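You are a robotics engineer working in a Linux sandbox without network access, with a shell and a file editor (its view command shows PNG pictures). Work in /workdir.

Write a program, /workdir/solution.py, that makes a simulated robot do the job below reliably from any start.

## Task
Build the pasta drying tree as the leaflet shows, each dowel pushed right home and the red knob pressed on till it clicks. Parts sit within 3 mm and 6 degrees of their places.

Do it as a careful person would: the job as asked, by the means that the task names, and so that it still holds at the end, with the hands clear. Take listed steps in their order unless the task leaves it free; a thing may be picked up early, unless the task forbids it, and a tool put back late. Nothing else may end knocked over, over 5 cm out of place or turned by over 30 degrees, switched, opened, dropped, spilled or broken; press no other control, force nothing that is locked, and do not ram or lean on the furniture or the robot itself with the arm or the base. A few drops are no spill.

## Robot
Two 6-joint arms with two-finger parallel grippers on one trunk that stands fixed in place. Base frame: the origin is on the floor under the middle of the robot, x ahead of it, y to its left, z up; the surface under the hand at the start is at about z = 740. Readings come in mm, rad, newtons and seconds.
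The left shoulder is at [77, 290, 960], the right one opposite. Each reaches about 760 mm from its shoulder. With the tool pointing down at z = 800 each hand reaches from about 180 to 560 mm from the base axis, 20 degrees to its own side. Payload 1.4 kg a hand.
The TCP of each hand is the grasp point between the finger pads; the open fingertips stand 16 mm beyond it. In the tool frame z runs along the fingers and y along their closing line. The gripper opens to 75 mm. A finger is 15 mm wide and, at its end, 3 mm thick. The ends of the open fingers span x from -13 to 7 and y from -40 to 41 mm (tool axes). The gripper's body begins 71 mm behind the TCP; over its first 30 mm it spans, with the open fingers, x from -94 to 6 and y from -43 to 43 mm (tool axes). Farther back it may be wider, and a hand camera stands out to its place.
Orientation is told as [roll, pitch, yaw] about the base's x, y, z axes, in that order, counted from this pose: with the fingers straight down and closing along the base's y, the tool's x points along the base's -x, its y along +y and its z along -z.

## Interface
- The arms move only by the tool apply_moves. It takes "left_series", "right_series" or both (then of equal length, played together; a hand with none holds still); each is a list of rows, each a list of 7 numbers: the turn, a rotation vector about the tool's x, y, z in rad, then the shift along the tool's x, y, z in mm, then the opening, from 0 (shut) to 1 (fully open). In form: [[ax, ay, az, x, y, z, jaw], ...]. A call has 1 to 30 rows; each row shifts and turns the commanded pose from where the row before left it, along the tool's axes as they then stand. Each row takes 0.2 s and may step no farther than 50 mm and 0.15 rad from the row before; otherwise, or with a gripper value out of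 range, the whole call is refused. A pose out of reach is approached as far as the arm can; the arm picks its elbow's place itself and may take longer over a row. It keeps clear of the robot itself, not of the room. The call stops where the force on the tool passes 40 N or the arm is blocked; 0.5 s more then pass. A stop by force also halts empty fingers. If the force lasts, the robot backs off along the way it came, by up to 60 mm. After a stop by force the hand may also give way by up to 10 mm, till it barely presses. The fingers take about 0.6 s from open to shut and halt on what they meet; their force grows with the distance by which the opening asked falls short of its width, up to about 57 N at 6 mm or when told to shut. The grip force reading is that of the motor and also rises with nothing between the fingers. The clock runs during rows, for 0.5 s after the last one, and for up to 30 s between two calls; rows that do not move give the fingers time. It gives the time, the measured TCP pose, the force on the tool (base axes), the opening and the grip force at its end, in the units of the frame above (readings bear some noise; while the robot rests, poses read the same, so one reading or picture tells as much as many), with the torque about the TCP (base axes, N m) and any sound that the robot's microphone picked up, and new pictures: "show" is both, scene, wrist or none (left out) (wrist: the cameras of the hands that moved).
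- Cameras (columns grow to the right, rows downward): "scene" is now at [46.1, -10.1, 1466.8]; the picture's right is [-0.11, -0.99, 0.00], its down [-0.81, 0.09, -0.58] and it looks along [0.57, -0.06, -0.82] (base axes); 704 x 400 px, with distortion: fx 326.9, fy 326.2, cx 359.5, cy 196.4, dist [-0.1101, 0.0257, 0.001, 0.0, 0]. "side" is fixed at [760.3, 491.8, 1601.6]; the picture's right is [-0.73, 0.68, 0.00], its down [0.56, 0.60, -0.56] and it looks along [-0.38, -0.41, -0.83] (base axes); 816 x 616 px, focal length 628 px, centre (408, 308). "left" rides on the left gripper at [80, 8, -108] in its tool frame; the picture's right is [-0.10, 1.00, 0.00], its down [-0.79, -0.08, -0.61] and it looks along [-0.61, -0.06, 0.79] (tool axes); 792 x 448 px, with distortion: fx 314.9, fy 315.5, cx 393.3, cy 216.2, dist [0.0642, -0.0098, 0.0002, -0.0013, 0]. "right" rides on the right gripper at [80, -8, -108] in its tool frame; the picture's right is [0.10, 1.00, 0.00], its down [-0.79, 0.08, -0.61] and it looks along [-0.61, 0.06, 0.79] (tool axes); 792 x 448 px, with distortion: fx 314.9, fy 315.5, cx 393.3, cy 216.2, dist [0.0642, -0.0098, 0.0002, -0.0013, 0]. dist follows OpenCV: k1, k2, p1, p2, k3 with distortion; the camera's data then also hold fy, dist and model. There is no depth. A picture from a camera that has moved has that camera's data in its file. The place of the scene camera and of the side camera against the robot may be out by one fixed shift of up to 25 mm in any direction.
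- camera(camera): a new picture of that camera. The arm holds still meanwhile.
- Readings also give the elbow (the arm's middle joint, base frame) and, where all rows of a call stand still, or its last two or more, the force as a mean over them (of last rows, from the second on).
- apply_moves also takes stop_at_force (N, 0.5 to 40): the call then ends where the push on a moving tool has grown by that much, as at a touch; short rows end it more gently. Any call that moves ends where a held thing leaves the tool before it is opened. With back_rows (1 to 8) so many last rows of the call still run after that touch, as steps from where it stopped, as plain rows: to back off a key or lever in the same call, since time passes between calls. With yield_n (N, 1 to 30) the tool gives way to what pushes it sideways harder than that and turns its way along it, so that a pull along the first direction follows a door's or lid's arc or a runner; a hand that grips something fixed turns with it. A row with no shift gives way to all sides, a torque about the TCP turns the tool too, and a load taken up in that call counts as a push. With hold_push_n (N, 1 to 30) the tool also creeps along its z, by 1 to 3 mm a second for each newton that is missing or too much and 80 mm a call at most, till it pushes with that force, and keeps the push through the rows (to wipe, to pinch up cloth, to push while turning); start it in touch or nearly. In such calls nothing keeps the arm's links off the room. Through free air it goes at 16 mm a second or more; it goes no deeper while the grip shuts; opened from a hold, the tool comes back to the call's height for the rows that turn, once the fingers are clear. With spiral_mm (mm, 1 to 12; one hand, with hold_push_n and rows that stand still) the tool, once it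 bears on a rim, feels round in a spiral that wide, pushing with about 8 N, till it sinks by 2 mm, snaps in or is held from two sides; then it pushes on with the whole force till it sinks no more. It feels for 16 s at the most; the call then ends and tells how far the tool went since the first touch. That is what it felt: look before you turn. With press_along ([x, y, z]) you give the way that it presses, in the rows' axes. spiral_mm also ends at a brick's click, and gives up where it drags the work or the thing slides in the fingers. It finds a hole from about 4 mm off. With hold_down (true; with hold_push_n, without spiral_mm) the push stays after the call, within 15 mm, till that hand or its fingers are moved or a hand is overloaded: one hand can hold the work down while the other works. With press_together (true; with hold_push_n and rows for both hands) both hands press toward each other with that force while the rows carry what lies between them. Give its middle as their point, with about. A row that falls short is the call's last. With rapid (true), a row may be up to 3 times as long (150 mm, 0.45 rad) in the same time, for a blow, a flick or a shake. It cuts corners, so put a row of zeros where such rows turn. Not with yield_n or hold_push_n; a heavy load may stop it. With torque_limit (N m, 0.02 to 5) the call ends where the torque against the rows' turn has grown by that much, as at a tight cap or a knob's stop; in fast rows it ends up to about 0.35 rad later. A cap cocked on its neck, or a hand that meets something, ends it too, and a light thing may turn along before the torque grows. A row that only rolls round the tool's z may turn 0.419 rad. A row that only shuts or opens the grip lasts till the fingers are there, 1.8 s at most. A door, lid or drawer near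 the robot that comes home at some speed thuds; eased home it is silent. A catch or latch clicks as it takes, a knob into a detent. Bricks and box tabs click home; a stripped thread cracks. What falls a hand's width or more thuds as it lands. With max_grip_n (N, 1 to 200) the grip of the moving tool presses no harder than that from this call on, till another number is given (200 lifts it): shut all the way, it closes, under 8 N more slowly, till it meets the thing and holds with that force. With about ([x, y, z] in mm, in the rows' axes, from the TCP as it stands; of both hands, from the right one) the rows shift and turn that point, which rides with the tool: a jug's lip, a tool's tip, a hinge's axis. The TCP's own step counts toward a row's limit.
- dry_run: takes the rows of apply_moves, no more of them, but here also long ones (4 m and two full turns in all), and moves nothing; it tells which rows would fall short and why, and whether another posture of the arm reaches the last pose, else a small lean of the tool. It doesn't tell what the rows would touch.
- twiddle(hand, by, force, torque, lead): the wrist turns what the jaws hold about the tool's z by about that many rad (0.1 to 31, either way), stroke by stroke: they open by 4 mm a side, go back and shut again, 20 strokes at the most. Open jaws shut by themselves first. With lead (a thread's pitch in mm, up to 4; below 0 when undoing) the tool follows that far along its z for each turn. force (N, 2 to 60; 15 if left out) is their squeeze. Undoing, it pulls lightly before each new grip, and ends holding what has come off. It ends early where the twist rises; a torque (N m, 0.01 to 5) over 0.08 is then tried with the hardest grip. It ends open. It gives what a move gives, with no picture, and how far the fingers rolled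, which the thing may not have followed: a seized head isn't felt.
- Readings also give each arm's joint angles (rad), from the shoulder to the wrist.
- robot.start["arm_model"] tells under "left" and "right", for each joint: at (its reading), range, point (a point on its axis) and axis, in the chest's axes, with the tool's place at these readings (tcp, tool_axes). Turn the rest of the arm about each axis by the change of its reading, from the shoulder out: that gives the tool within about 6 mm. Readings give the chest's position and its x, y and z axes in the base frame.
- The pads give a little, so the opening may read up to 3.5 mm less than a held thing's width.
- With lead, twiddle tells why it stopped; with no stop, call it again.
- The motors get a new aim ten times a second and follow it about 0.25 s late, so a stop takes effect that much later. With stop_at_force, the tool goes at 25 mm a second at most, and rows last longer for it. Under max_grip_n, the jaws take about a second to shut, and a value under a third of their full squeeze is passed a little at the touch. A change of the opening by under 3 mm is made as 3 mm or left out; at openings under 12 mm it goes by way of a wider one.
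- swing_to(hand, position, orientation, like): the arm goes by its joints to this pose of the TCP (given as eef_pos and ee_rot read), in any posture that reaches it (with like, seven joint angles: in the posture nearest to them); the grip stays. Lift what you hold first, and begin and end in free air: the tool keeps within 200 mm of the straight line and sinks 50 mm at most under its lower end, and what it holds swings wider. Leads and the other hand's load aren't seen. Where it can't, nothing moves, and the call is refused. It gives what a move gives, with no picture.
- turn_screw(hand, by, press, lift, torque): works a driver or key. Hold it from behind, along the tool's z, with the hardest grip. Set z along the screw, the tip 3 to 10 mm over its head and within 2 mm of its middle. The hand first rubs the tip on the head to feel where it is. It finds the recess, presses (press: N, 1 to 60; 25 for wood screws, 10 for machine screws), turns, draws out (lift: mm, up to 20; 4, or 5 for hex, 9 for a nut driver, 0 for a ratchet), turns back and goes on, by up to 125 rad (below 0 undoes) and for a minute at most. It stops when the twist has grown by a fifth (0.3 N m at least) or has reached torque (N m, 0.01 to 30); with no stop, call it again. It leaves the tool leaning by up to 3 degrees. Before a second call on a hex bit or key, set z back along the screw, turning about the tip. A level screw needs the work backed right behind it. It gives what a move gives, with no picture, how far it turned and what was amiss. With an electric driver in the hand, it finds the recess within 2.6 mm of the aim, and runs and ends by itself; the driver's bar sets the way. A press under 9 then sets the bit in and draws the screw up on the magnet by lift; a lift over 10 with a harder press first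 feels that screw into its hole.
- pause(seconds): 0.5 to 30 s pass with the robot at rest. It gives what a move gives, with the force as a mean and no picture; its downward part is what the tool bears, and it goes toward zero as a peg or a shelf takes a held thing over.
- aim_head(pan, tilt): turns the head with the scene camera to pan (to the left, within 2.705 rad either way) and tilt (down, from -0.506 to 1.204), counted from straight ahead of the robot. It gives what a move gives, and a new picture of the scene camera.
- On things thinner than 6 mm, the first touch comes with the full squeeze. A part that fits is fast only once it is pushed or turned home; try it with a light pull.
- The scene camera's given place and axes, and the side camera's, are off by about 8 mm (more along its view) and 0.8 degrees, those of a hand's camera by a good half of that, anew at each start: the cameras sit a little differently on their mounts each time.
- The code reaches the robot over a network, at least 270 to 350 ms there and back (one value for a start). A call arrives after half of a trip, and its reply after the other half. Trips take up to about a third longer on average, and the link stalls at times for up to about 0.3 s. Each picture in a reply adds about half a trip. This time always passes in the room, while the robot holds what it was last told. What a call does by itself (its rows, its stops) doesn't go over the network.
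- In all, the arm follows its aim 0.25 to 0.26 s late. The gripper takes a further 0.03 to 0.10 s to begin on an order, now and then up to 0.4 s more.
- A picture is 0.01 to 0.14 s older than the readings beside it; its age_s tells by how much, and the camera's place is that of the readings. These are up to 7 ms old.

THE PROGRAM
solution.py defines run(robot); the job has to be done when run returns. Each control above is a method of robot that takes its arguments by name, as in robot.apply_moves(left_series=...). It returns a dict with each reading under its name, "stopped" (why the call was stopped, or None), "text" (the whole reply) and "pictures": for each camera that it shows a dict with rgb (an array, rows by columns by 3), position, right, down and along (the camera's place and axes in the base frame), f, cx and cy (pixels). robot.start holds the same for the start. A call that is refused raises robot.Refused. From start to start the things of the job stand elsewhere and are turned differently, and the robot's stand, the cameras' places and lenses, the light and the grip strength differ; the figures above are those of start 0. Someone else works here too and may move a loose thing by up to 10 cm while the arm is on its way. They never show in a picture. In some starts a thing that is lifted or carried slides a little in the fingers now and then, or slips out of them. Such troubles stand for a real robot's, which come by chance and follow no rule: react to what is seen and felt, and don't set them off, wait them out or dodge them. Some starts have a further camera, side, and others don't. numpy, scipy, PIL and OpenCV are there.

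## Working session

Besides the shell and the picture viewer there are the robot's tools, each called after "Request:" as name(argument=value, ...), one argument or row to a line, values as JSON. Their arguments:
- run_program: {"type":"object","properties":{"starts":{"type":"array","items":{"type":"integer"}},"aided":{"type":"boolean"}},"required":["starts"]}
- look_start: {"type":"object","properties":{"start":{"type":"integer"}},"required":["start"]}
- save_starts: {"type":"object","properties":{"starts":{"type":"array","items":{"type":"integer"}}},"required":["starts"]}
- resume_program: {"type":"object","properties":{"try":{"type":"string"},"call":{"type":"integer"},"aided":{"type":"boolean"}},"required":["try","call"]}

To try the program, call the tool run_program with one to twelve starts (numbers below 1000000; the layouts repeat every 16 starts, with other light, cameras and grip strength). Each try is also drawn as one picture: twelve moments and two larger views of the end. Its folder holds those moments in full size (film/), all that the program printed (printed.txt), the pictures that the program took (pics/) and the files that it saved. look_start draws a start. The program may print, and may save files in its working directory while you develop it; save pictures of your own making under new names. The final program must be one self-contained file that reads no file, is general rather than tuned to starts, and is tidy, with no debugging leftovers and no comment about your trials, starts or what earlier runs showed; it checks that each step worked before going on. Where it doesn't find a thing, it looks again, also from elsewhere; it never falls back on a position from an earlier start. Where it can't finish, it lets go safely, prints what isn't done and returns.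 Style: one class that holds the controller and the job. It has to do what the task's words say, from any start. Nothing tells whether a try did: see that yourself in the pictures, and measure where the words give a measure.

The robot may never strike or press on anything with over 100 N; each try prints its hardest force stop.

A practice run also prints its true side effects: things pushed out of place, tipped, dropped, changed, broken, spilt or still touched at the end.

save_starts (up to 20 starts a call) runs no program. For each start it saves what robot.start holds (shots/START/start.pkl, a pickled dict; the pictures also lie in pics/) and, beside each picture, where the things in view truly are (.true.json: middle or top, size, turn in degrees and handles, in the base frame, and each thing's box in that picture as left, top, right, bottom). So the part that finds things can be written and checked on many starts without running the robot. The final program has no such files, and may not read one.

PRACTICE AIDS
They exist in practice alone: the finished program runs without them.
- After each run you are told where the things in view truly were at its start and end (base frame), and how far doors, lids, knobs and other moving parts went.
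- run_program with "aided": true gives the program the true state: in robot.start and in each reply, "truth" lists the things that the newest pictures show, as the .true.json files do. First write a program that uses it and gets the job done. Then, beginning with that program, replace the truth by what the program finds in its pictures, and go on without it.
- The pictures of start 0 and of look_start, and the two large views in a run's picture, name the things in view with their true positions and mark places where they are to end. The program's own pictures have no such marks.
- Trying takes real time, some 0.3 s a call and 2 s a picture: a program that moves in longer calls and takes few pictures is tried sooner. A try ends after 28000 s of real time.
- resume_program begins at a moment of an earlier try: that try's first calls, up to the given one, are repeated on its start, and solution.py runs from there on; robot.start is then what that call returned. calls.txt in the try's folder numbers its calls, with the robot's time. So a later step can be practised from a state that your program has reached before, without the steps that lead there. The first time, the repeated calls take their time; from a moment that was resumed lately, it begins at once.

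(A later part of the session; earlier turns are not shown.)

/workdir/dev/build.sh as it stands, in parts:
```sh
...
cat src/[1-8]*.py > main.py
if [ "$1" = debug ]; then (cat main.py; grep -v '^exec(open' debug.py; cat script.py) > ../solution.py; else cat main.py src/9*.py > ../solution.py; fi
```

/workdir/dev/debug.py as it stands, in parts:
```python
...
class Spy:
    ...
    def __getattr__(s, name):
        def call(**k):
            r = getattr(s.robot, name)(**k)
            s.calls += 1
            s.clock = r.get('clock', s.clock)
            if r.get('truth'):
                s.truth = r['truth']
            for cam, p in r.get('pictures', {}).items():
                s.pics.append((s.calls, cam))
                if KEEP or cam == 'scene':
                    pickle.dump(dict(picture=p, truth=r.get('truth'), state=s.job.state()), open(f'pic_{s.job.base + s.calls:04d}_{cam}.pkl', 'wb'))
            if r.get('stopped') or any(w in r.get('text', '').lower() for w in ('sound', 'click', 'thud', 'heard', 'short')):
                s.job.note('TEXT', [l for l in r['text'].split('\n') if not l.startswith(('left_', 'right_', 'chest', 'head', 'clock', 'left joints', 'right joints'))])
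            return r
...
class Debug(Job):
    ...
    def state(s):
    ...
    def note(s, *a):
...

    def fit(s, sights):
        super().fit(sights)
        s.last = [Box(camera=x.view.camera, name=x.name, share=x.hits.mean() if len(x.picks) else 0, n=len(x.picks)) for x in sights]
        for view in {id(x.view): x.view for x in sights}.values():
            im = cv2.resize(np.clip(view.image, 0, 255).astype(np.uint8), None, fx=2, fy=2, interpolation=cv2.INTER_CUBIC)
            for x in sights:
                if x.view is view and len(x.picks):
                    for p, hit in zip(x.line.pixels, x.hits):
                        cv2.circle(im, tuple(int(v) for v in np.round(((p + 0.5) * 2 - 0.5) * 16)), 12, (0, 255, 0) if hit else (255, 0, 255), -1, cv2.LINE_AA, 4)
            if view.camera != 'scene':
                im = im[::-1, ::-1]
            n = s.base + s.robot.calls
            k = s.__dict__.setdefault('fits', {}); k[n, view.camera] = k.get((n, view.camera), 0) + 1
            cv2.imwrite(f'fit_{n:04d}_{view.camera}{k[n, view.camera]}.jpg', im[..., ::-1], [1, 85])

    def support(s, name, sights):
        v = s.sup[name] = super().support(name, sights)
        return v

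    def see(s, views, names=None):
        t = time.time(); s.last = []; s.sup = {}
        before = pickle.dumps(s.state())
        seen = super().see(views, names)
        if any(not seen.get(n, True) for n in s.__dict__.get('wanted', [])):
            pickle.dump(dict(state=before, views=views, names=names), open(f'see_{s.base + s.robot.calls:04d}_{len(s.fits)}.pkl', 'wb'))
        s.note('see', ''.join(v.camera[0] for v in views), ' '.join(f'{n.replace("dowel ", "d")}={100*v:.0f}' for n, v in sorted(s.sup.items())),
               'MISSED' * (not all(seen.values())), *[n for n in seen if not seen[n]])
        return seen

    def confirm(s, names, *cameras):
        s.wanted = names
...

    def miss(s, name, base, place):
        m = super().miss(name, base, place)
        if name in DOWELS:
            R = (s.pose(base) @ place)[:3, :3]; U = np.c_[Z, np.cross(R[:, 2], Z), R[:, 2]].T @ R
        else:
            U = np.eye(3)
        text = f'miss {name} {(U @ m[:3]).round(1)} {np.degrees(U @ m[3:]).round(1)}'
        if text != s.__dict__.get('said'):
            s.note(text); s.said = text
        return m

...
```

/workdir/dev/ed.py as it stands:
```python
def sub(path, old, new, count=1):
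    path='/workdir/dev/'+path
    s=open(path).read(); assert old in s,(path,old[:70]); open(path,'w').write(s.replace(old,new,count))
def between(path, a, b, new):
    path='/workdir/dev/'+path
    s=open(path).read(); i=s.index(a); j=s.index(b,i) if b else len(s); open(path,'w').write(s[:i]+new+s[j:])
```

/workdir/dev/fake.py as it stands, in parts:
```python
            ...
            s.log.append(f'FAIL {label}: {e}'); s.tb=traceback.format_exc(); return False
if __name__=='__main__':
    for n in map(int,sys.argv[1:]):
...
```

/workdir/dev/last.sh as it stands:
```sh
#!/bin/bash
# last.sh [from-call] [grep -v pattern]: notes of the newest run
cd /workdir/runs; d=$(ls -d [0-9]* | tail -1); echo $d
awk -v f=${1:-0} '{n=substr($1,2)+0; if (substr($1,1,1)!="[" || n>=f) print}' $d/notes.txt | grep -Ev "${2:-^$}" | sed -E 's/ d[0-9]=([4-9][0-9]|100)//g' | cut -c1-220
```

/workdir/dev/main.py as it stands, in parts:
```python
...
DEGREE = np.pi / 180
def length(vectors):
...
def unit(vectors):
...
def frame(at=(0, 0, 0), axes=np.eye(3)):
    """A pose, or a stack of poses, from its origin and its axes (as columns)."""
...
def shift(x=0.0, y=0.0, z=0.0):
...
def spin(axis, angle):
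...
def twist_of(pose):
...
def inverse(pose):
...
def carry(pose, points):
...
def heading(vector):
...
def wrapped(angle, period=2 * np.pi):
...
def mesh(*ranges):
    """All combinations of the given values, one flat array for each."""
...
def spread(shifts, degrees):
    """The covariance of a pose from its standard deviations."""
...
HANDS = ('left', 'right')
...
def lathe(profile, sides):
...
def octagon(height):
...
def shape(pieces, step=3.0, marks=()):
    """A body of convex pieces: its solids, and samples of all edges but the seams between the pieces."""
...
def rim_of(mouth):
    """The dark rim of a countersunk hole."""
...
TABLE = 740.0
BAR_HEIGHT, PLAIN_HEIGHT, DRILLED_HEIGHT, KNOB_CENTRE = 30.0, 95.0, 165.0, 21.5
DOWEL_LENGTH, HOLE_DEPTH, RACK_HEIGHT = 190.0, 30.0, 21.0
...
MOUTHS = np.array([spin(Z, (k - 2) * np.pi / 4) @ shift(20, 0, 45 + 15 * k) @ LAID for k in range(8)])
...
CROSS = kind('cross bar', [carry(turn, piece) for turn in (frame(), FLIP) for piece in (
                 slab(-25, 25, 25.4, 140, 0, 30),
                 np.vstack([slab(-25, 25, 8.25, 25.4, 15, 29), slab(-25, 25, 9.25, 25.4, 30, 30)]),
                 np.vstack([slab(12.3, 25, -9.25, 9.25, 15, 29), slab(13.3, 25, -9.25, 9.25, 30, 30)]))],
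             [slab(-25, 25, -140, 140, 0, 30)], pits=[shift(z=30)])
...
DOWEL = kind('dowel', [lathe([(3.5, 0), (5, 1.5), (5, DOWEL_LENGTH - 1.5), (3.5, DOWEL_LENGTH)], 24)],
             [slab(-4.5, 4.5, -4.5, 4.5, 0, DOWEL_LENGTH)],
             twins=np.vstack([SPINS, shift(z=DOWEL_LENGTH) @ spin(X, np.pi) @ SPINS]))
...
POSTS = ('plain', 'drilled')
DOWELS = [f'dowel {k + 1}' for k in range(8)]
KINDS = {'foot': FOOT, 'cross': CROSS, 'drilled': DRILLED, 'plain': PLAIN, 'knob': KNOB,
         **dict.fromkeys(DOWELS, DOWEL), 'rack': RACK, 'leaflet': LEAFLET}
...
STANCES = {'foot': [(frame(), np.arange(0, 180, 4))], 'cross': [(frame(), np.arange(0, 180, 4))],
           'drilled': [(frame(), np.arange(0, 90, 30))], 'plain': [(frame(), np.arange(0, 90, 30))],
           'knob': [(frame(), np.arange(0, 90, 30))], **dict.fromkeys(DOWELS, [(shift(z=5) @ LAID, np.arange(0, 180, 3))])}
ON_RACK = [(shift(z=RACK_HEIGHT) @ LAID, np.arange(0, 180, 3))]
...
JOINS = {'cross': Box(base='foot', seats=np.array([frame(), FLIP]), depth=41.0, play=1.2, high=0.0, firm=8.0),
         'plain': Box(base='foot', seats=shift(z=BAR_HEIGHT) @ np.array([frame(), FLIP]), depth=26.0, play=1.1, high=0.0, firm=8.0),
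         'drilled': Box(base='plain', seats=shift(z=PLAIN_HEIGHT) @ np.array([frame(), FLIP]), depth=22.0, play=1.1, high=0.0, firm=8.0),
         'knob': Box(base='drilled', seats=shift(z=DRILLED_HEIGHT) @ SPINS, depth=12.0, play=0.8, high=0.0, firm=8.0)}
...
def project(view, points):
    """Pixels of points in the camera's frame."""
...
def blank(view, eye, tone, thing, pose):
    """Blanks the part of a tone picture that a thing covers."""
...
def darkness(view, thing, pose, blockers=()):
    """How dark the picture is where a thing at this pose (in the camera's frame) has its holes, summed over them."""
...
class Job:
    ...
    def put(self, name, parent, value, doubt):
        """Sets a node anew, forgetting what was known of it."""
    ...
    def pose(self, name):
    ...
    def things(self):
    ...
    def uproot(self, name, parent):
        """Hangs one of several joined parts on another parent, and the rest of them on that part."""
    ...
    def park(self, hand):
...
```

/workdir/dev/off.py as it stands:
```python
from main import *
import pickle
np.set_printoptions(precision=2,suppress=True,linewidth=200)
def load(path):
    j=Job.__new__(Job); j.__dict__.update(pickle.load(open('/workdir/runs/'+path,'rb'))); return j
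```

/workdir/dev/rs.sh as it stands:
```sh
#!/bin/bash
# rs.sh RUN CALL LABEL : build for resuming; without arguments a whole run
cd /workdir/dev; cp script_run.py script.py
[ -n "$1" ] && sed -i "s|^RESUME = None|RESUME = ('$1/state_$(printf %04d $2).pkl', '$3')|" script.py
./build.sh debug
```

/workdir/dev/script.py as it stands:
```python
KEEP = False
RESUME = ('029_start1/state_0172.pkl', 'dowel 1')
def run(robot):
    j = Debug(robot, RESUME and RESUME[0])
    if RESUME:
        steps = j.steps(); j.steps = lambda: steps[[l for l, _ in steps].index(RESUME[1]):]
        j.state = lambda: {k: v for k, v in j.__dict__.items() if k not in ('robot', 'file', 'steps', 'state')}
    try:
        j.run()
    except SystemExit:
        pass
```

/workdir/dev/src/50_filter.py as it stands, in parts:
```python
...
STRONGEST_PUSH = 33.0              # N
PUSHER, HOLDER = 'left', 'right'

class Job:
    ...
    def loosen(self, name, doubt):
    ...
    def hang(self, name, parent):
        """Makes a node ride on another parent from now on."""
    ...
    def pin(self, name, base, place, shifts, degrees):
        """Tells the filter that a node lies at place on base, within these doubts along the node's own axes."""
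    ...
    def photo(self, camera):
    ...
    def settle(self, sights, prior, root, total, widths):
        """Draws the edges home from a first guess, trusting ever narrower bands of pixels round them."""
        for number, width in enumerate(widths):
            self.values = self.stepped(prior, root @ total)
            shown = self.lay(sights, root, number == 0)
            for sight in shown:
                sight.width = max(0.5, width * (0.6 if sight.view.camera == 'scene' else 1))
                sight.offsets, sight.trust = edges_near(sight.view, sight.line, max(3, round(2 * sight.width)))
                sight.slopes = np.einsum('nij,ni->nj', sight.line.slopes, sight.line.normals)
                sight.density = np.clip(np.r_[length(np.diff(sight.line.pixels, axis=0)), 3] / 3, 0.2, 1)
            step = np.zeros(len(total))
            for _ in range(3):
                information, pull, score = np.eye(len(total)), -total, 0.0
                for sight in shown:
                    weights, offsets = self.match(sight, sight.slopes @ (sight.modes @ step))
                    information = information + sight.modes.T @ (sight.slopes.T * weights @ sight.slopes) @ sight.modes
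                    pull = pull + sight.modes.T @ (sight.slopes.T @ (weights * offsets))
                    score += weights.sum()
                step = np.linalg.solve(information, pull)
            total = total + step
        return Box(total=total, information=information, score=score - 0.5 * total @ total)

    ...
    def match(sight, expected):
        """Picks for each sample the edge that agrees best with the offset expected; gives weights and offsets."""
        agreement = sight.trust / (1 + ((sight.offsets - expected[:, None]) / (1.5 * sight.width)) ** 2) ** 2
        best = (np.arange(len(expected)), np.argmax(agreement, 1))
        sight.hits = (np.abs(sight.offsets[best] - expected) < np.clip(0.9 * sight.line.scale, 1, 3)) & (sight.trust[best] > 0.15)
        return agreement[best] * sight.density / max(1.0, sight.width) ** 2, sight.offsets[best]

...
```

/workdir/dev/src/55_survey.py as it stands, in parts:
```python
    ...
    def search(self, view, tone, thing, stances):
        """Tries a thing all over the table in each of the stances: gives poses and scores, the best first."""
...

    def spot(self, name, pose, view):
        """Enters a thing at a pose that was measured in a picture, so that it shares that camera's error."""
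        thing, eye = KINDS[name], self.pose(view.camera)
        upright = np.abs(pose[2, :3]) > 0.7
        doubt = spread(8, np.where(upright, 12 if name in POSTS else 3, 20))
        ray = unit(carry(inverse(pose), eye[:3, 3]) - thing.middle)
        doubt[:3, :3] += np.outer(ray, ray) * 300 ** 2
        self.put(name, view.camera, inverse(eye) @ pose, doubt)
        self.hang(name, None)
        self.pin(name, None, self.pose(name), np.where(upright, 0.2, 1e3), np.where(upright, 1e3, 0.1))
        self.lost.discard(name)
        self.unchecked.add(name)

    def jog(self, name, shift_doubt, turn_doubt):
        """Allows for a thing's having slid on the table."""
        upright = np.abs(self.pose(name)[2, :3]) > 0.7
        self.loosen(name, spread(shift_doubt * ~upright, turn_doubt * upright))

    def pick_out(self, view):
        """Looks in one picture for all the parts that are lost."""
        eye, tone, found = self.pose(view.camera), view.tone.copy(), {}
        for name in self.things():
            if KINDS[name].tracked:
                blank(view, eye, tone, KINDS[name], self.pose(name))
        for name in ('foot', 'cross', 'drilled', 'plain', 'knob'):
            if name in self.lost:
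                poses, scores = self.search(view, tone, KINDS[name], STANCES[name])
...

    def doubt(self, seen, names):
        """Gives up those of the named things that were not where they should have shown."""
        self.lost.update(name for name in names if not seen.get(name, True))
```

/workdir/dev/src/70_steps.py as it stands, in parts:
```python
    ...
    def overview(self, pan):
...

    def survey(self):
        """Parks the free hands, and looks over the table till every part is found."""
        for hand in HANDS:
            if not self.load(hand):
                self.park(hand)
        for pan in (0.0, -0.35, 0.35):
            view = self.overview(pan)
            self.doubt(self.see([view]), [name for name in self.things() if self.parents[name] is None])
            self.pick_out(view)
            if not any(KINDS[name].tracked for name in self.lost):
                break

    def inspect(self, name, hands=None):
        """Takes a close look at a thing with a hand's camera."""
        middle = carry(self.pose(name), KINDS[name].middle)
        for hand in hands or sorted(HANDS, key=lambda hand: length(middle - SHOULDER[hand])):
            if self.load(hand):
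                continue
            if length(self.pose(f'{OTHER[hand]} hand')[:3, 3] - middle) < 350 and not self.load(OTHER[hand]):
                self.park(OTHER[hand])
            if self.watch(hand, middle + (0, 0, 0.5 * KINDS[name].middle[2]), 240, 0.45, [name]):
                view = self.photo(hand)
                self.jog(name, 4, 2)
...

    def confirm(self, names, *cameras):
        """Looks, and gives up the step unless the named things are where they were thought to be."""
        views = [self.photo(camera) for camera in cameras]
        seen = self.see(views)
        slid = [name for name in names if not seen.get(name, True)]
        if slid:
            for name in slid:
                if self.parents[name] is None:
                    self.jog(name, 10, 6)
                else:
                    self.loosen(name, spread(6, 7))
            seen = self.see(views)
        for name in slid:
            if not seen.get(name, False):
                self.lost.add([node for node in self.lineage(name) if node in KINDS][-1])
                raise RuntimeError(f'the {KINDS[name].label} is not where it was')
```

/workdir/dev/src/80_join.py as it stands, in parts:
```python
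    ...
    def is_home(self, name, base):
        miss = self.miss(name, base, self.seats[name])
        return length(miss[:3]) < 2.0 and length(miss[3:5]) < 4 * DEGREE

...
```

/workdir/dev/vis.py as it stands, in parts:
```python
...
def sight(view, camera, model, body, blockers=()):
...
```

View /tmp/m.png

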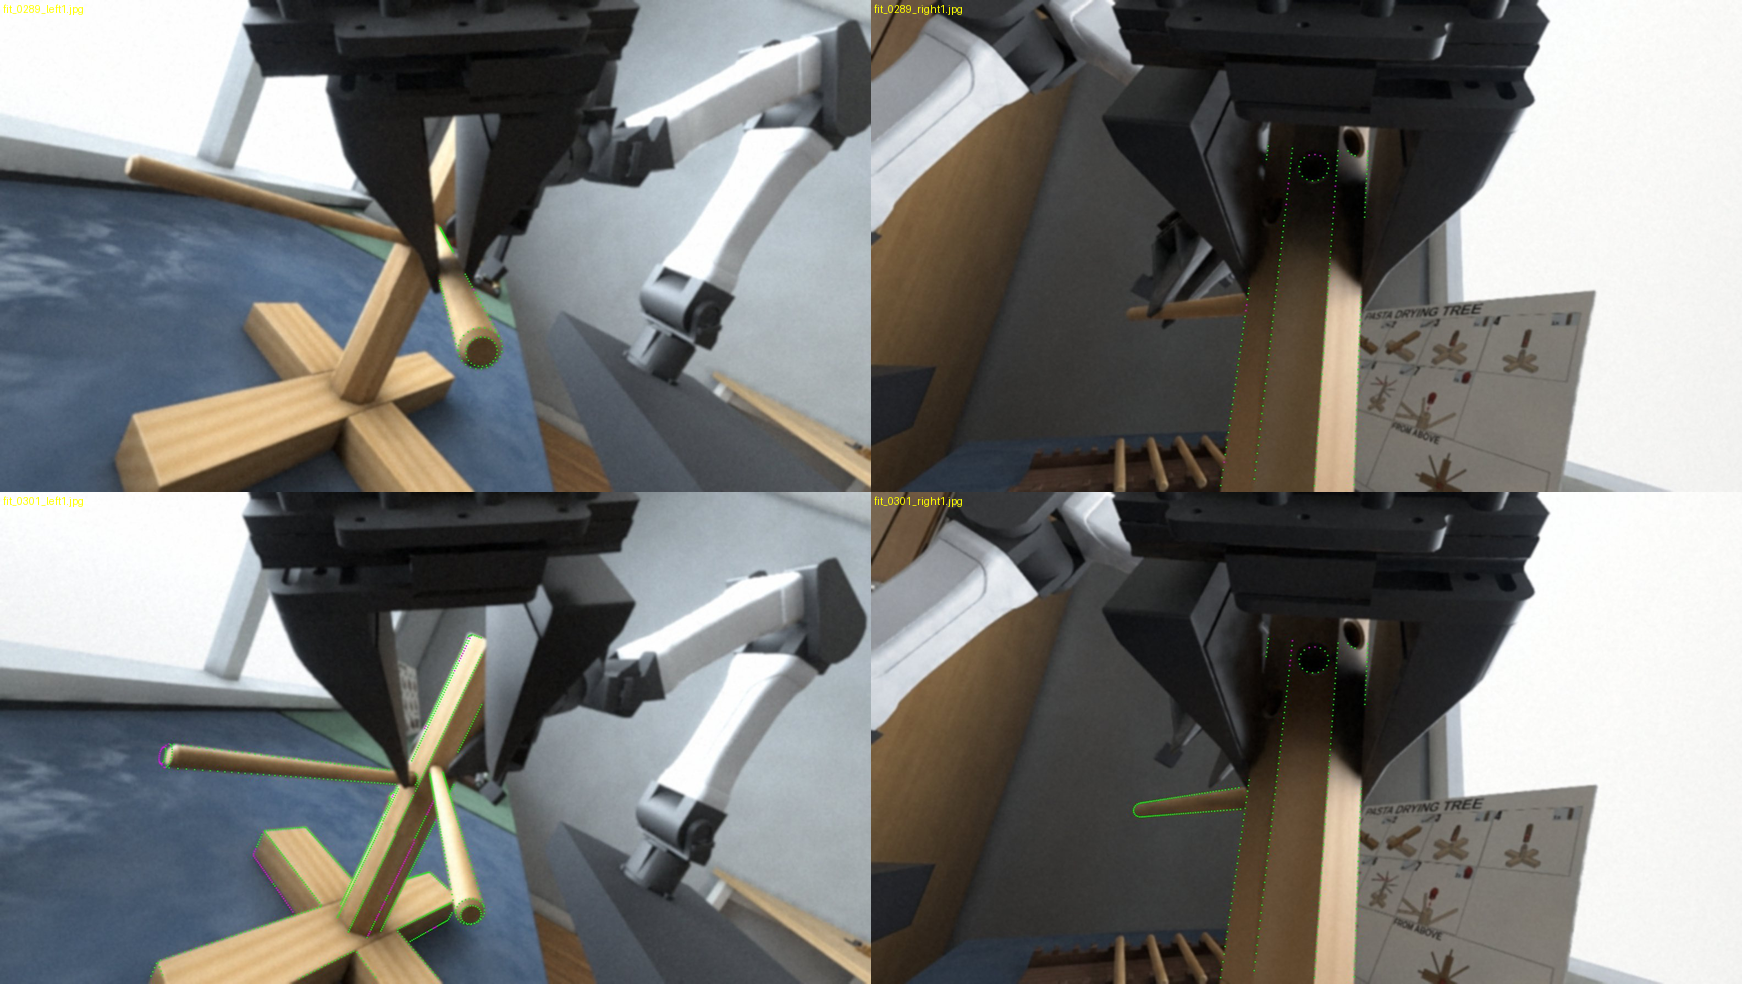

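```bash
cd /workdir/dev; df -h /workdir | tail -1; du -sh ../runs; ls ../runs/030_start1/pics | sed -n '1,4p;$p' | tr '\n' ' '; cat ../runs/030_start1/pics/$(ls ../runs/030_start1/pics | grep json | tail -1); ls ../runs/030_start1 | grep -v fit_ | tr '\n' ' '
```

```text
/dev/vda        252G  3.7G   78G   5% /
792M	../runs
206_right.json 206_right.png 208_left.json 208_left.png 345_right.png {"position": [331.7, -166.1, 899.5], "right": [-0.8743, 0.4764, -0.0928], "down": [-0.2101, -0.1992, 0.9571], "along": [0.4375, 0.8563, 0.2743], "f": 314.9, "cx": 393.3, "cy": 216.2, "fy": 315.5, "dist": [0.0642, -0.0098, 0.0002, -0.0013, 0], "model": "radial", "age_s": 0.025}calls.txt film film.png notes.txt pics printed.txt solution.py state_0172.pkl state_0249.pkl 
```

```bash
cd /workdir/dev; python3 - <<'E'
from ed import *
between('debug.py',"    def fit(s, sights):","    def support(",'')
between('debug.py',"    def see(s,","    def miss(s,",'''    def see(s, views, names=None):
        t = time.time(); s.sup = {}
        n = s.base + s.robot.calls; s.count = s.count + 1 if s.__dict__.get('seen_at') == n else 1; s.seen_at = n
        packed = [{**vars(v), 'tone': None, 'image': cv2.imencode('.png', np.clip(v.image + 0.5, 0, 255).astype(np.uint8), [16, 1])[1]} for v in views]
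        pickle.dump(dict(state=s.state(), views=packed, names=names, truth=s.robot.truth), open(f'see_{n:04d}_{s.count}.pkl', 'wb'))
        seen = super().see(views, names)
        s.note('see', ''.join(v.camera[0] for v in views), ' '.join(f'{n.replace("dowel ", "d")}={100*v:.0f}' for n, v in sorted(s.sup.items())),
               'MISSED' * (not all(seen.values())), *[n.replace('dowel ', 'd') for n in seen if not seen[n]], f'{time.time() - t:.1f}s')
        return seen

''')
sub('debug.py',"if KEEP or cam == 'scene':","if False:")
E
cat > replay.py <<'E'
"""replay.py RUN CALL[_k] ... : redoes a look with the present code and draws it to /tmp/m.png"""
import sys,glob,time
from off import *
class Re(Job):
    def fit(s,sights):
        super().fit(sights); s.drawn+= [x for x in sights if hasattr(x,'hits')] 
    def support(s,name,sights):
        v=s.sup[name]=super().support(name,sights); s.first.setdefault(name,[Box(view=x.view,pixels=x.line.pixels,hits=x.hits) for x in sights]); s.final[name]=[Box(view=x.view,pixels=x.line.pixels,hits=x.hits) for x in sights]; return v
def unpack(v):
    v=Box(**v); v.image=cv2.imdecode(v.image,1).astype(np.float32)
    red,_,blue=np.moveaxis(np.log(v.image+15),-1,0); v.tone=red-blue+0.5*np.minimum(blue,4.3); return v
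def get(run,call):
    call=str(call); n,k=(call.split('_')+['1'])[:2]
    d=pickle.load(open(glob.glob(f'/workdir/runs/{run}*/see_{int(n):04d}_{k}.pkl')[0],'rb'))
    j=Re.__new__(Re); j.__dict__.update(d['state']); j.sup={}; j.drawn=[]; j.first={}; j.final={}
    return j,[unpack(v) for v in d['views']],d['names'],d['truth']
def draw(j,views,z=2):
    out=[]
    for view in views:
        im=cv2.resize(np.clip(view.image,0,255).astype(np.uint8),None,fx=z,fy=z,interpolation=cv2.INTER_CUBIC)
        for xs in j.final.values():
            for x in xs:
                if x.view is view:
                    for p,hit in zip(x.pixels,x.hits):
                        cv2.circle(im,tuple(int(v) for v in np.round(((p+0.5)*z-0.5)*16)),14,(0,255,0) if hit else (255,0,255),-1,cv2.LINE_AA,4)
        out.append(im if view.camera=='scene' else im[::-1,::-1])
    return out
def show(ims,cols=2,width=1740):
    w=width//cols; h=int(w*448/792); W=np.zeros((h*((len(ims)+cols-1)//cols),w*cols,3),np.uint8)
    for k,im in enumerate(ims): W[h*(k//cols):h*(k//cols+1),w*(k%cols):w*(k%cols+1)]=cv2.resize(np.ascontiguousarray(im),(w,h),interpolation=cv2.INTER_AREA)
    cv2.imwrite('/tmp/m.png',W[...,::-1])
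def misses(j):
    return ' | '.join(f"{n} {j.miss(n,(JOINS[n].base if n in JOINS else 'drilled'),j.seats[n])[:3].round(1)}" for n in j.seats if n in j.things())
if __name__=='__main__':
    ims=[]
    for call in sys.argv[2:]:
        j,views,names,truth=get(sys.argv[1],call); t=time.time()
        seen=j.see(views,names)
        print(call,f'{time.time()-t:.1f}s',' '.join(f'{n.replace("dowel ","d")}={100*v:.0f}' for n,v in sorted(j.sup.items())))
        ims+=draw(j,views)
    show(ims,2 if len(ims)>1 else 1,1740 if len(ims)>1 else 1400)
E
python3 - <<'E'
import sys; sys.path.insert(0,'/workdir/dev')
from ed import *
sub('src/80_join.py',"return length(miss[:3]) < 2.0 and length(miss[3:5]) < 4 * DEGREE","return length(miss[:2]) < 2.5 and -5 < miss[2] < 2.2 and length(miss[3:5]) < 4 * DEGREE")
E
./rs.sh 030_start1 249 'dowel 2'
```

```text
(no output)
```

Request:
resume_program(
  try="030_start1",
  call=249,
  aided=true,
)

```text
start 1: the program ran to its end; ended at 533 s after 63 calls; force stops 0; side effects: none; picture: runs/031_start1/film.png
truly, at the start (base frame, mm): pegged foot bar middle [466.0, 67.0, 768.0], turned -33.0 degrees; cross bar middle [467.0, -266.0, 755.0], turned -76.0 degrees; plain post middle [271.0, -322.0, 800.0], turned 74.0 degrees; drilled post middle [354.0, -466.0, 828.0], turned 68.0 degrees; dowel middle [291.0, 371.0, 761.0], turned -91.0 degrees; dowel middle [331.0, 371.0, 761.0], turned -91.0 degrees; dowel middle [371.0, 370.0, 761.0], turned -91.0 degrees; dowel middle [411.0, 370.0, 761.0], turned -91.0 degrees; dowel middle [451.0, 369.0, 761.0], turned -91.0 degrees; dowel middle [491.0, 369.0, 761.0], turned -91.0 degrees; dowel middle [531.0, 368.0, 761.0], turned -91.0 degrees; dowel middle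 [571.0, 368.0, 761.0], turned -91.0 degrees; top knob middle [452.0, -373.0, 758.0], turned 156.0 degrees; dowel rest middle [431.0, 370.0, 751.0], turned -91.0 degrees
truly, at the end (base frame, mm): pegged foot bar middle [390.0, -49.0, 768.0], turned -73.0 degrees; cross bar middle [390.0, -49.0, 755.0], turned -73.0 degrees; plain post middle [390.0, -49.0, 830.0], turned 105.0 degrees; drilled post middle [390.0, -49.0, 953.0], turned 104.0 degrees; dowel middle [471.0, -28.0, 908.0], turned 14.0 degrees; dowel middle [432.0, 24.0, 922.0], turned 60.0 degrees; dowel middle [371.0, 370.0, 761.0], turned -91.0 degrees; dowel middle [411.0, 370.0, 761.0], turned -91.0 degrees; dowel middle [451.0, 369.0, 761.0], turned -91.0 degrees; dowel middle [491.0, 369.0, 761.0], turned -91.0 degrees; dowel middle [531.0, 368.0, 761.0], turned -91.0 degrees; dowel middle [571.0, 368.0, 761.0], turned -91.0 degrees; top knob middle [452.0, -373.0, 758.0], turned 156.0 degrees; dowel rest middle [431.0, 370.0, 751.0], turned -91.0 degrees; leaflet middle [746.0, 248.0, 873.0], turned -90.0 degrees
 step()
    ~~~~^^
  File "solution.py", line 1534, in add_dowel
    self.turn_tree(hole)
    ~~~~~~~~~~~~~~^^^^^^
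  File "solution.py", line 1503, in turn_tree
    self.release_tree()
    ~~~~~~~~~~~~~~~~~^^
  File "solution.py", line 1510, in release_tree
    self.confirm(['drilled'], HOLDER)
    ~~~~~~~~~~~~^^^^^^^^^^^^^^^^^^^^^
  File "solution.py", line 1207, in confirm
    raise RuntimeError(f'the {KINDS[name].label} is not where it was')
RuntimeError: the drilled post is not where it was
```

```bash
cd /workdir/dev; ./last.sh 205 '^ |Trace|Value' | cut -c1-150; python3 replay.py 031 301 307 312 312_2
```

```text
031_start1
[249 0s] STEP dowel 2
[249 0s] CHECKPOINT dowel 2
[251 421s] see l d1=6 MISSED d1 0.6s
[256 433s] see r drilled=74 plain=100  0.3s
[256 433s] GRIP drilled right p68 [-0.  5. 70.] cost 0.4
[260 442s] see r drilled=96  0.3s
[262 445s] see r drilled=93  0.3s
[266 452s] gap 40.0
[267 452s] see r drilled=81  0.3s
[267 452s] GRIP dowel 5 left p40@128 cost 5.0
[269 457s] see l d1=10 MISSED d1 0.4s
[271 460s] see l d1=8 MISSED d1 0.4s
[275 466s] gap 8.6
[277 469s] see l d1=3 MISSED d1 0.5s
[281 479s] see lr cross=73 drilled=86 foot=90 plain=81  0.5s
[281 479s] miss dowel 5 [ 2.   3.3 65.8] [-0.1 -0.3 -1. ]
[284 483s] see lr cross=79 drilled=90 foot=78 plain=81  0.5s
[284 483s] miss dowel 5 [ 1.8 -0.3  0.7] [ 0. -0.  0.]
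[287 487s] see lr cross=92 drilled=78 foot=92 plain=75  0.5s
[287 487s] miss dowel 5 [ 1.7 -0.1 -0. ] [-0.1 -0.  -0.2]
[290 491s] see lr cross=92 drilled=81 foot=92 plain=83  0.5s
[290 491s] miss dowel 5 [ 0.4 -0.2  0.6] [-0.2 -0.   0. ]
[290 491s] miss dowel 5 [ 1.4 -0.2 36.6] [-0.2 -0.   0. ]
[293 494s] see lr cross=88 drilled=88 foot=82 plain=76  0.5s
[293 494s] miss dowel 5 [ 0.1 -0.1 24.5] [-0.  -0.   0.3]
[293 494s] true r 109.4 tilt 29 post [391.0, -50.0, 954.0] 0
[294 499s] lean right 12 felt -11 err 0.14 left 12 felt -10 err 0.11
[296 499s] see lr cross=89 drilled=70 foot=92 plain=87  0.5s
[296 499s] miss dowel 5 [0.7 0.2 4.2] [ 0.5 -1.   0.9]
[296 499s] true r 87.6 tilt 30 post [389.0, -47.0, 954.0] 0
[297 503s] lean right 12 felt -12 err 0.16 left 12 felt -14 err 0.16
[299 503s] see lr cross=84 drilled=82 foot=61 plain=88  0.5s
[299 503s] miss dowel 5 [ 1.   0.8 -1.7] [-0.1  0.   0.1]
[299 503s] true r 84.4 tilt 29 post [392.0, -50.0, 954.0] 0
[300 506s] lean right 16 felt -17 err 0.22 left 16 felt -16 err 0.22
[305 513s] see lr cross=84 drilled=53 foot=95 knob=98 plain=86  0.6s
[305 513s] miss dowel 5 [ 0.8  0.9 -1.5] [ 0.9 -1.  -0.1]
[305 513s] DONE dowel 2 True 248s real
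[305 513s] STEP dowel 3
[305 513s] CHECKPOINT dowel 3
[307 520s] see l cross=76 d1=8 d2=9 d6=15 MISSED d1 d6 d2 0.4s
[312 532s] see r drilled=10 MISSED drilled 0.3s
[312 532s] see r drilled=7 MISSED drilled 0.3s
RuntimeError: the drilled post is not where it was
Traceback (most recent call last):
  File "/workdir/dev/replay.py", line 37, in <module>
    j,views,names,truth=get(sys.argv[1],call); t=time.time()
                        ~~~^^^^^^^^^^^^^^^^^^
  File "/workdir/dev/replay.py", line 14, in get
    d=pickle.load(open(glob.glob(f'/workdir/runs/{run}*/see_{int(n):04d}_{k}.pkl')[0],'rb'))
                       ~~~~~~~~~~~~~~~~~~~~~~~~~~~~~~~~~~~~~~~~~~~~~~~~~~~~~~~~~~~^^^
IndexError: list index out of range
```

```bash
cd /workdir/dev; python3 replay.py 031 305 307 312
```

```text
305 0.5s cross=92 d3=85 d4=82 d5=99 d6=94 d7=100 d8=73 drilled=53 foot=95 knob=98 plain=87
307 0.4s cross=85 d1=8 d2=12 d3=65 d4=71 d6=17 d7=91 d8=90
312 0.3s d1=87 d5=97 drilled=13
```

View /tmp/m.png

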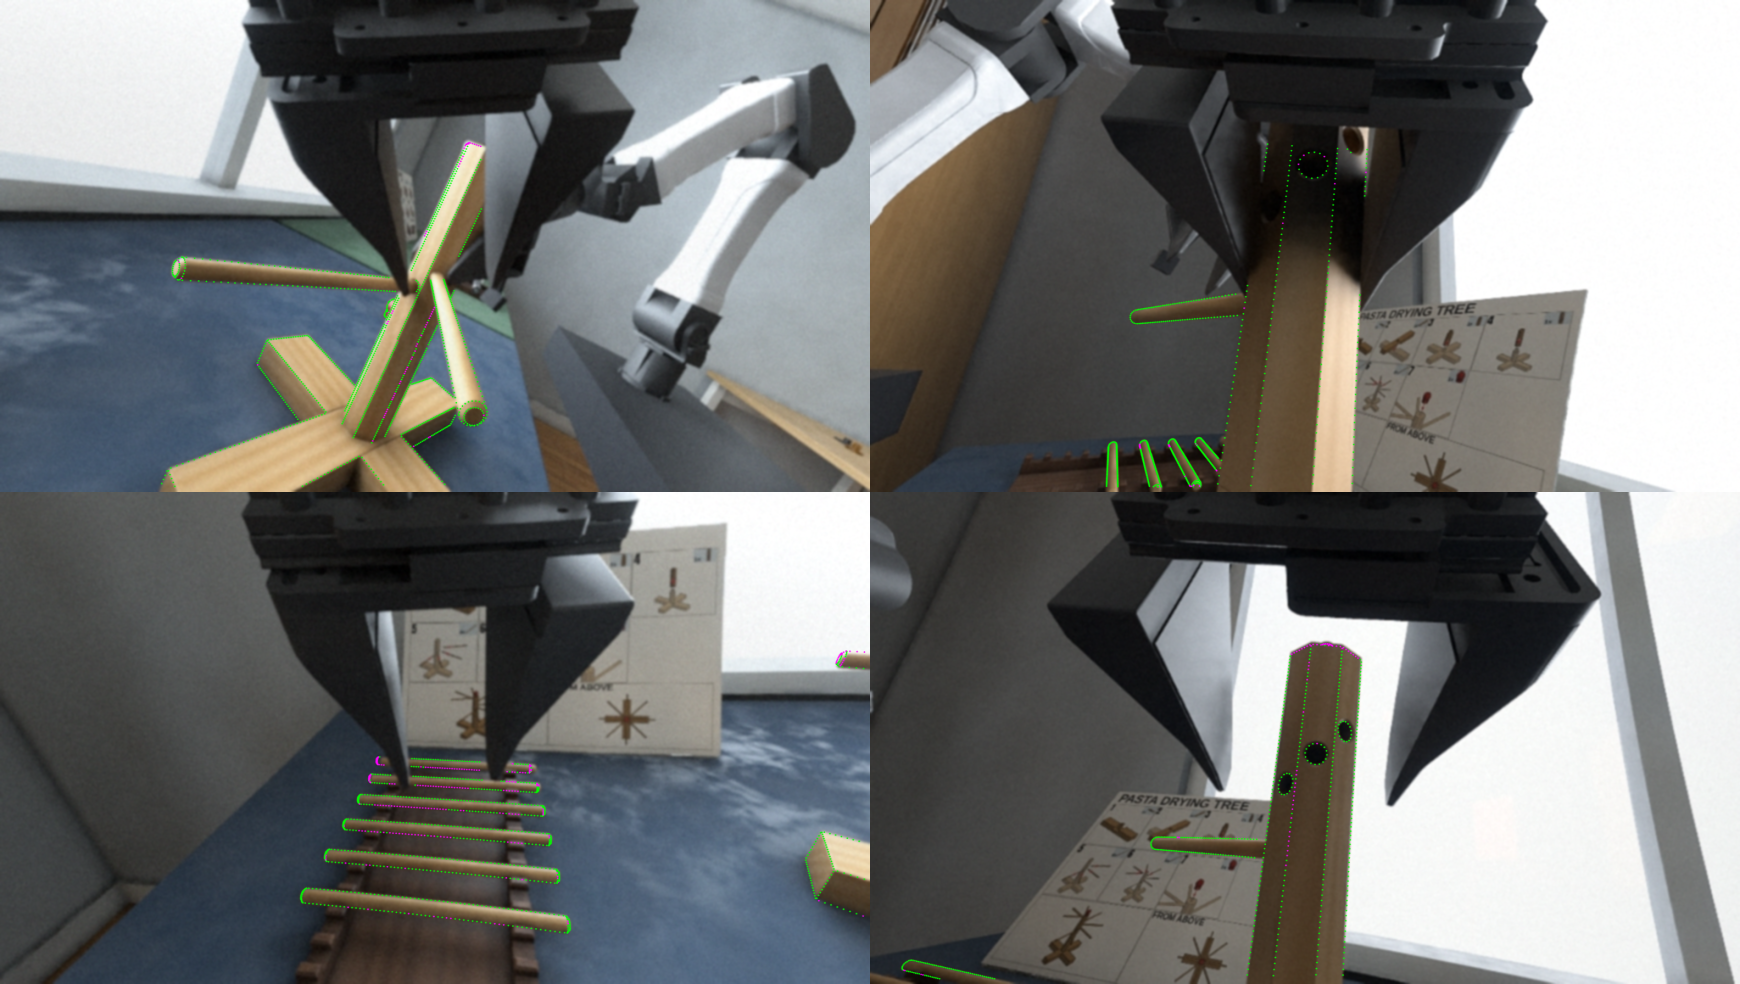

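```bash
cd /workdir/dev; cat > zoom.py <<'E'
"""zoom.py RUN CALL CAM NAME x y z [half] ...: crops round a point of a thing, without and with the fit"""
from replay import *
run=sys.argv[1]; ims=[]
for spec in sys.argv[2:]:
    call,cam,name,x,y,z,half=spec.split(','); half=int(half)
    j,views,names,truth=get(run,call); j.see(views,names); v=[v for v in views if v.camera==cam][0]
    for n in j.first:
        if n not in j.final: j.final[n]=j.first[n]
    name=name.replace('_',' ')
    p=project(v,carry(inverse(j.pose(cam))@j.pose(name),np.array([float(x),float(y),float(z)]))); Zm=430//(2*half)+1
    x0,y0=int(p[0])-half,int(p[1])-half
    im=cv2.warpAffine(np.clip(v.image,0,255).astype(np.uint8),np.array([[Zm,0,Zm*(0.5-x0)-0.5],[0,Zm,Zm*(0.5-y0)-0.5]],float),(2*half*Zm,2*half*Zm),flags=cv2.INTER_CUBIC)
    im2=im.copy()
    for xs in j.final.values():
        for s in xs:
            if s.view is v:
                for q,hit in zip(s.pixels,s.hits): cv2.circle(im2,tuple(int(t) for t in np.round((q+0.5-(x0,y0))*Zm-0.5)),2,(0,255,0) if hit else (255,0,255),-1)
    ims.append(np.vstack([cv2.resize(i[::-1,::-1],(430,430)) for i in (im,im2)]))
cv2.imwrite('/tmp/m.png',np.hstack(ims)[...,::-1])
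E
python3 zoom.py 031 312,right,drilled,0,0,160,42 305,left,drilled,0,0,160,25 312,right,drilled,10,0,105,50 305,left,plain,0,0,10,35
```

```text
(no output)
```

View /tmp/m.png

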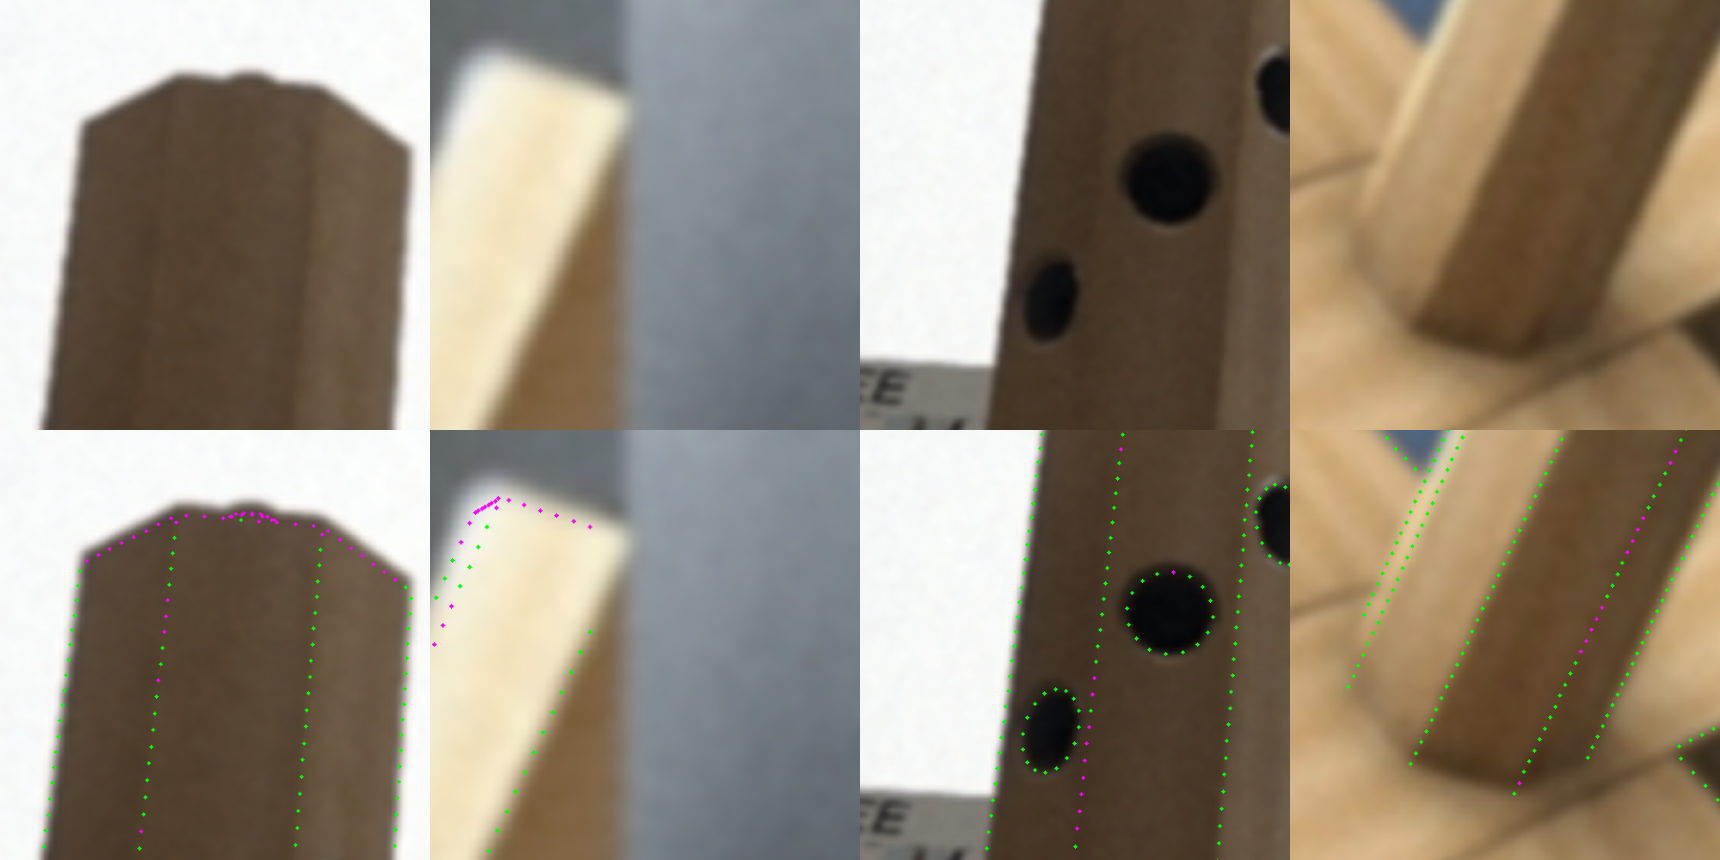

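```bash
cd /workdir/dev; cat > cal3.py <<'E'
from replay import *
import main
body=shape([octagon(DRILLED_HEIGHT), lathe([(5, DRILLED_HEIGHT), (5, 176), (4, 177)], 24)],2.0)
marks=shape([],marks=[rim_of(m) for m in MOUTHS]); marks.solids=body.solids; marks.sunk=1.7+0*marks.sunk
for spec in sys.argv[1:]:
    run,call,cam=spec.split(',')
    j,views,names,truth=get(run,call); j.see(views,names); v=[v for v in views if v.camera==cam]
    P=j.pose('drilled'); j.uproot('drilled',None); j.put('drilled',None,P,spread(2,2)); j.put('holes','drilled',frame(),spread((0.01,0.01,2),0.01))
    B=j.blockers
    j.blockers=lambda c,e=None:{k:b for k,b in B(c).items() if k!='drilled'}
    S=[Box(view=v[0],name='drilled',model=body),Box(view=v[0],name='holes',model=marks)]
    j.fit(S); j.fit(S)
    eye=carry(inverse(j.pose('drilled')),j.pose(cam)[:3,3]); sl=j.slots['holes']
    print(spec,'eye',eye.round(),'holes dz %.2f +- %.2f'%(j.values['holes'][2,3],np.sqrt(j.covariance[sl,sl][2,2])),'n',len(S[1].picks),'post moved',twist_of(inverse(P)@j.pose('drilled'))[:3].round(1),'z range',body.points[S[0].picks][:,2].min().round(),body.points[S[0].picks][:,2].max().round())
E
python3 cal3.py 031,256,right 031,260,right 031,262,right 031,305,left 031,312,right 031,281,left
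```

```text
031,256,right eye [125. 132.  46.] holes dz 0.05 +- 1.43 n 48 post moved [-0.1 -0.1  0.1] z range 1.0 160.0
031,260,right eye [ -7. 181.  63.] holes dz -0.64 +- 0.32 n 48 post moved [-0.1 -0.6  0.2] z range 5.0 176.0
031,262,right eye [-10. 155.  49.] holes dz -0.01 +- 1.43 n 41 post moved [-0.1  0.  -0. ] z range 1.0 144.0
031,305,left eye [ 160. -241.  119.] holes dz -1.78 +- 0.92 n 6 post moved [-0.4  0.7  1.2] z range 1.0 165.0
031,312,right eye [ -2. 180.  57.] holes dz -1.21 +- 0.33 n 48 post moved [-1.  -0.7  1.3] z range 7.0 177.0
031,281,left eye [ 194. -250.   92.] holes dz 0.00 +- 2.00 n 0 post moved [ 0.4 -0.4 -0. ] z range 1.0 134.0
```

```bash
cd /workdir/dev; python3 - <<'E'
from ed import *
f='src/50_filter.py'
sub(f,"np.clip(0.9 * sight.line.scale, 1, 3)","np.clip(1.4 * sight.line.scale, 1.2, 3.5)")
sub(f,"max(3, round(2 * sight.width))","max(4, round(2 * sight.width))")
sub(f,"PUSHER, HOLDER =","TRIES = 6\nPUSHER, HOLDER =")

s='src/55_survey.py'
between(s,"    def spot(","    def jog(",'''    def spot(self, name, pose, view, flat=True):
        """Enters a thing at a pose that was measured in a picture, so that it shares that camera's error."""
        thing, eye = KINDS[name], self.pose(view.camera)
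        upright = np.abs(pose[2, :3]) > 0.7
        doubt = spread(8, np.where(upright, 12 if name in POSTS else 3, 20))
        ray = unit(carry(inverse(pose), eye[:3, 3]) - thing.middle)
        doubt[:3, :3] += np.outer(ray, ray) * 300 ** 2
        self.put(name, view.camera, inverse(eye) @ pose, doubt)
        self.hang(name, None)
        self.pin(name, None, self.pose(name), np.where(upright, 0.2 if flat else 12, 1e3), np.where(upright, 1e3, 0.1 if flat else 6))
        self.lost.discard(name)
        self.unchecked.add(name)

''')
between(s,"    def pick_out(","    def doubt(",'''    def rattle(self):
        """Allows for the posts' having moved within the play of their joints."""
        for name in POSTS:
            base = JOINS[name].base
            if self.parents[name] == base or self.parents[base] == name:
                self.loosen(name if self.parents[name] == base else base, spread(0.8, (0.5, 0.5, 1.2)))
                self.pin(name, base, self.seats[name], 0.35, (0.9, 0.9, 3.0))

    def loose(self):
        return [name for name in self.things() if self.parents[name] is None and KINDS[name].tracked]

    def pick_out(self, view):
        """Looks in one picture for all the parts that are lost."""
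        eye, tone, found = self.pose(view.camera), view.tone.copy(), {}
        for name in self.things():
            if KINDS[name].tracked:
                blank(view, eye, tone, KINDS[name], self.pose(name))
        for name in ('foot', 'cross', 'drilled', 'plain', 'knob'):
            if name in self.lost and not (name != 'foot' and 'foot' in self.lost and self.parents.get('cross') == 'foot'):
                poses, scores = self.search(view, tone, KINDS[name], STANCES[name])
                if len(scores) and scores[0] > 0.5:
                    found[name] = poses[0]
                    blank(view, eye, tone, KINDS[name], poses[0])
        if 'foot' in found and 'cross' in found:
            bars = (found['foot'] @ spin(Z, np.pi / 2), found['cross'])
            nearby = shift(*mesh((-4, 0, 4), (-8, -4, 0, 4, 8)))
            holes = [max(darkness(view, CROSS, pose) for pose in inverse(eye) @ bar @ nearby) for bar in bars]
            if holes[0] > holes[1]:
                found['cross'], found['foot'] = bars[0], bars[1] @ spin(Z, np.pi / 2)
        elif 'foot' in found and self.parents.get('cross') == 'foot':
            turn = heading(found['foot'][:3, 0]) - heading(self.pose('foot')[:3, 0])
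            found['foot'] = found['foot'] @ spin(Z, wrapped(turn, np.pi / 2) - turn)
        for name, pose in found.items():
            self.spot(name, pose, view)
        if 'foot' not in self.lost:
            found.update(self.pick_out_dowels(view, tone))
        for name in found:
            self.doubt(self.see([view], [name]), [name])
            self.jog(name, 1.5, 0.5)
        if 'rack' in self.lost and not self.lost.intersection(DOWELS):
            middles = np.array([carry(self.pose(name), DOWEL.middle) for name in DOWELS])
            self.spot('rack', shift(*middles.mean(0)[:2], TABLE) @ spin(Z, heading(self.pose(DOWELS[0])[:3, 2])), view)

    def pick_out_dowels(self, view, tone):
        """Enters the lost dowels that a picture shows, on their rest or wherever they have fallen."""
        missing, found = [name for name in DOWELS if name in self.lost], {}
        if not missing:
            return found
        poses, scores = self.search(view, tone, DOWEL, ON_RACK)
        poses = poses[scores > 0.45]
        while missing and len(poses):
            name = missing.pop(0)
            found[name], middle, flat = poses[0], carry(poses[0], DOWEL.middle), True
            if 'rack' not in self.lost:
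                on_rack = inverse(self.pose('rack')) @ poses[0]
                flat = abs(on_rack[0, 2]) > 0.99 and np.all(np.abs(carry(on_rack, DOWEL.middle)[:2]) < (40, 160))
            ray = middle - self.pose(view.camera)[:3, 3]
            self.spot(name, frame(ray * (0 if flat else (5 - RACK_HEIGHT) / ray[2])) @ poses[0], view, flat)
            apart = np.abs(carry(inverse(poses[0]), carry(poses, DOWEL.middle)) - DOWEL.middle)
            poses = poses[(apart[:, 1] > 25) | (apart[:, 2] > 150)]
        return found

''')

t='src/70_steps.py'
between(t,"    def survey(","    def inspect(",'''    def survey(self):
        """Parks the free hands, and looks over the table till every part is found."""
        for hand in HANDS:
            if hand not in self.taken:
                self.park(hand)
        for pan in (0.0, -0.35, 0.35):
            view = self.overview(pan)
            self.doubt(self.see([view]), self.loose())
            self.pick_out(view)
            if not any(KINDS[name].tracked for name in self.lost):
                break
        if pan:
            self.overview(0.0)

    def glance(self):
        """Looks whether a loose part has been moved meanwhile, and if so, where to."""
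        self.doubt(self.see([self.photo('scene')]), self.loose())
        if any(KINDS[name].tracked for name in self.lost):
            self.survey()

''')
between(t,"    def confirm(",None,'''    def confirm(self, names, *cameras):
        """Looks, and gives up the step unless the named things are where they were thought to be."""
        views = [self.photo(camera) for camera in cameras]
        seen = self.see(views)
        slid = [name for name in names if not seen.get(name, True)]
        if slid:
            for name in slid:
                if self.parents[name] is None:
                    self.jog(name, 10, 6)
                else:
                    self.loosen(name, spread(6, 7))
            seen = self.see(views)
        for name in slid:
            if not seen.get(name, False):
                if self.parents[name] is None:
                    self.lost.add(name)
                self.unchecked.add(name)
                raise RuntimeError(f'the {KINDS[name].label} is not where it was')

''')
E
grep -n "self.load(" src/*.py
```

```text
src/50_filter.py:250:                group = [sight for sight in sights if (sight.name in self.load(sight.view.camera)) == in_own_hand]
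src/70_steps.py:43:            if self.load(hand):
src/70_steps.py:45:            if length(self.pose(f'{OTHER[hand]} hand')[:3, 3] - middle) < 350 and not self.load(OTHER[hand]):
src/80_join.py:30:        if base not in self.load(HOLDER):
```

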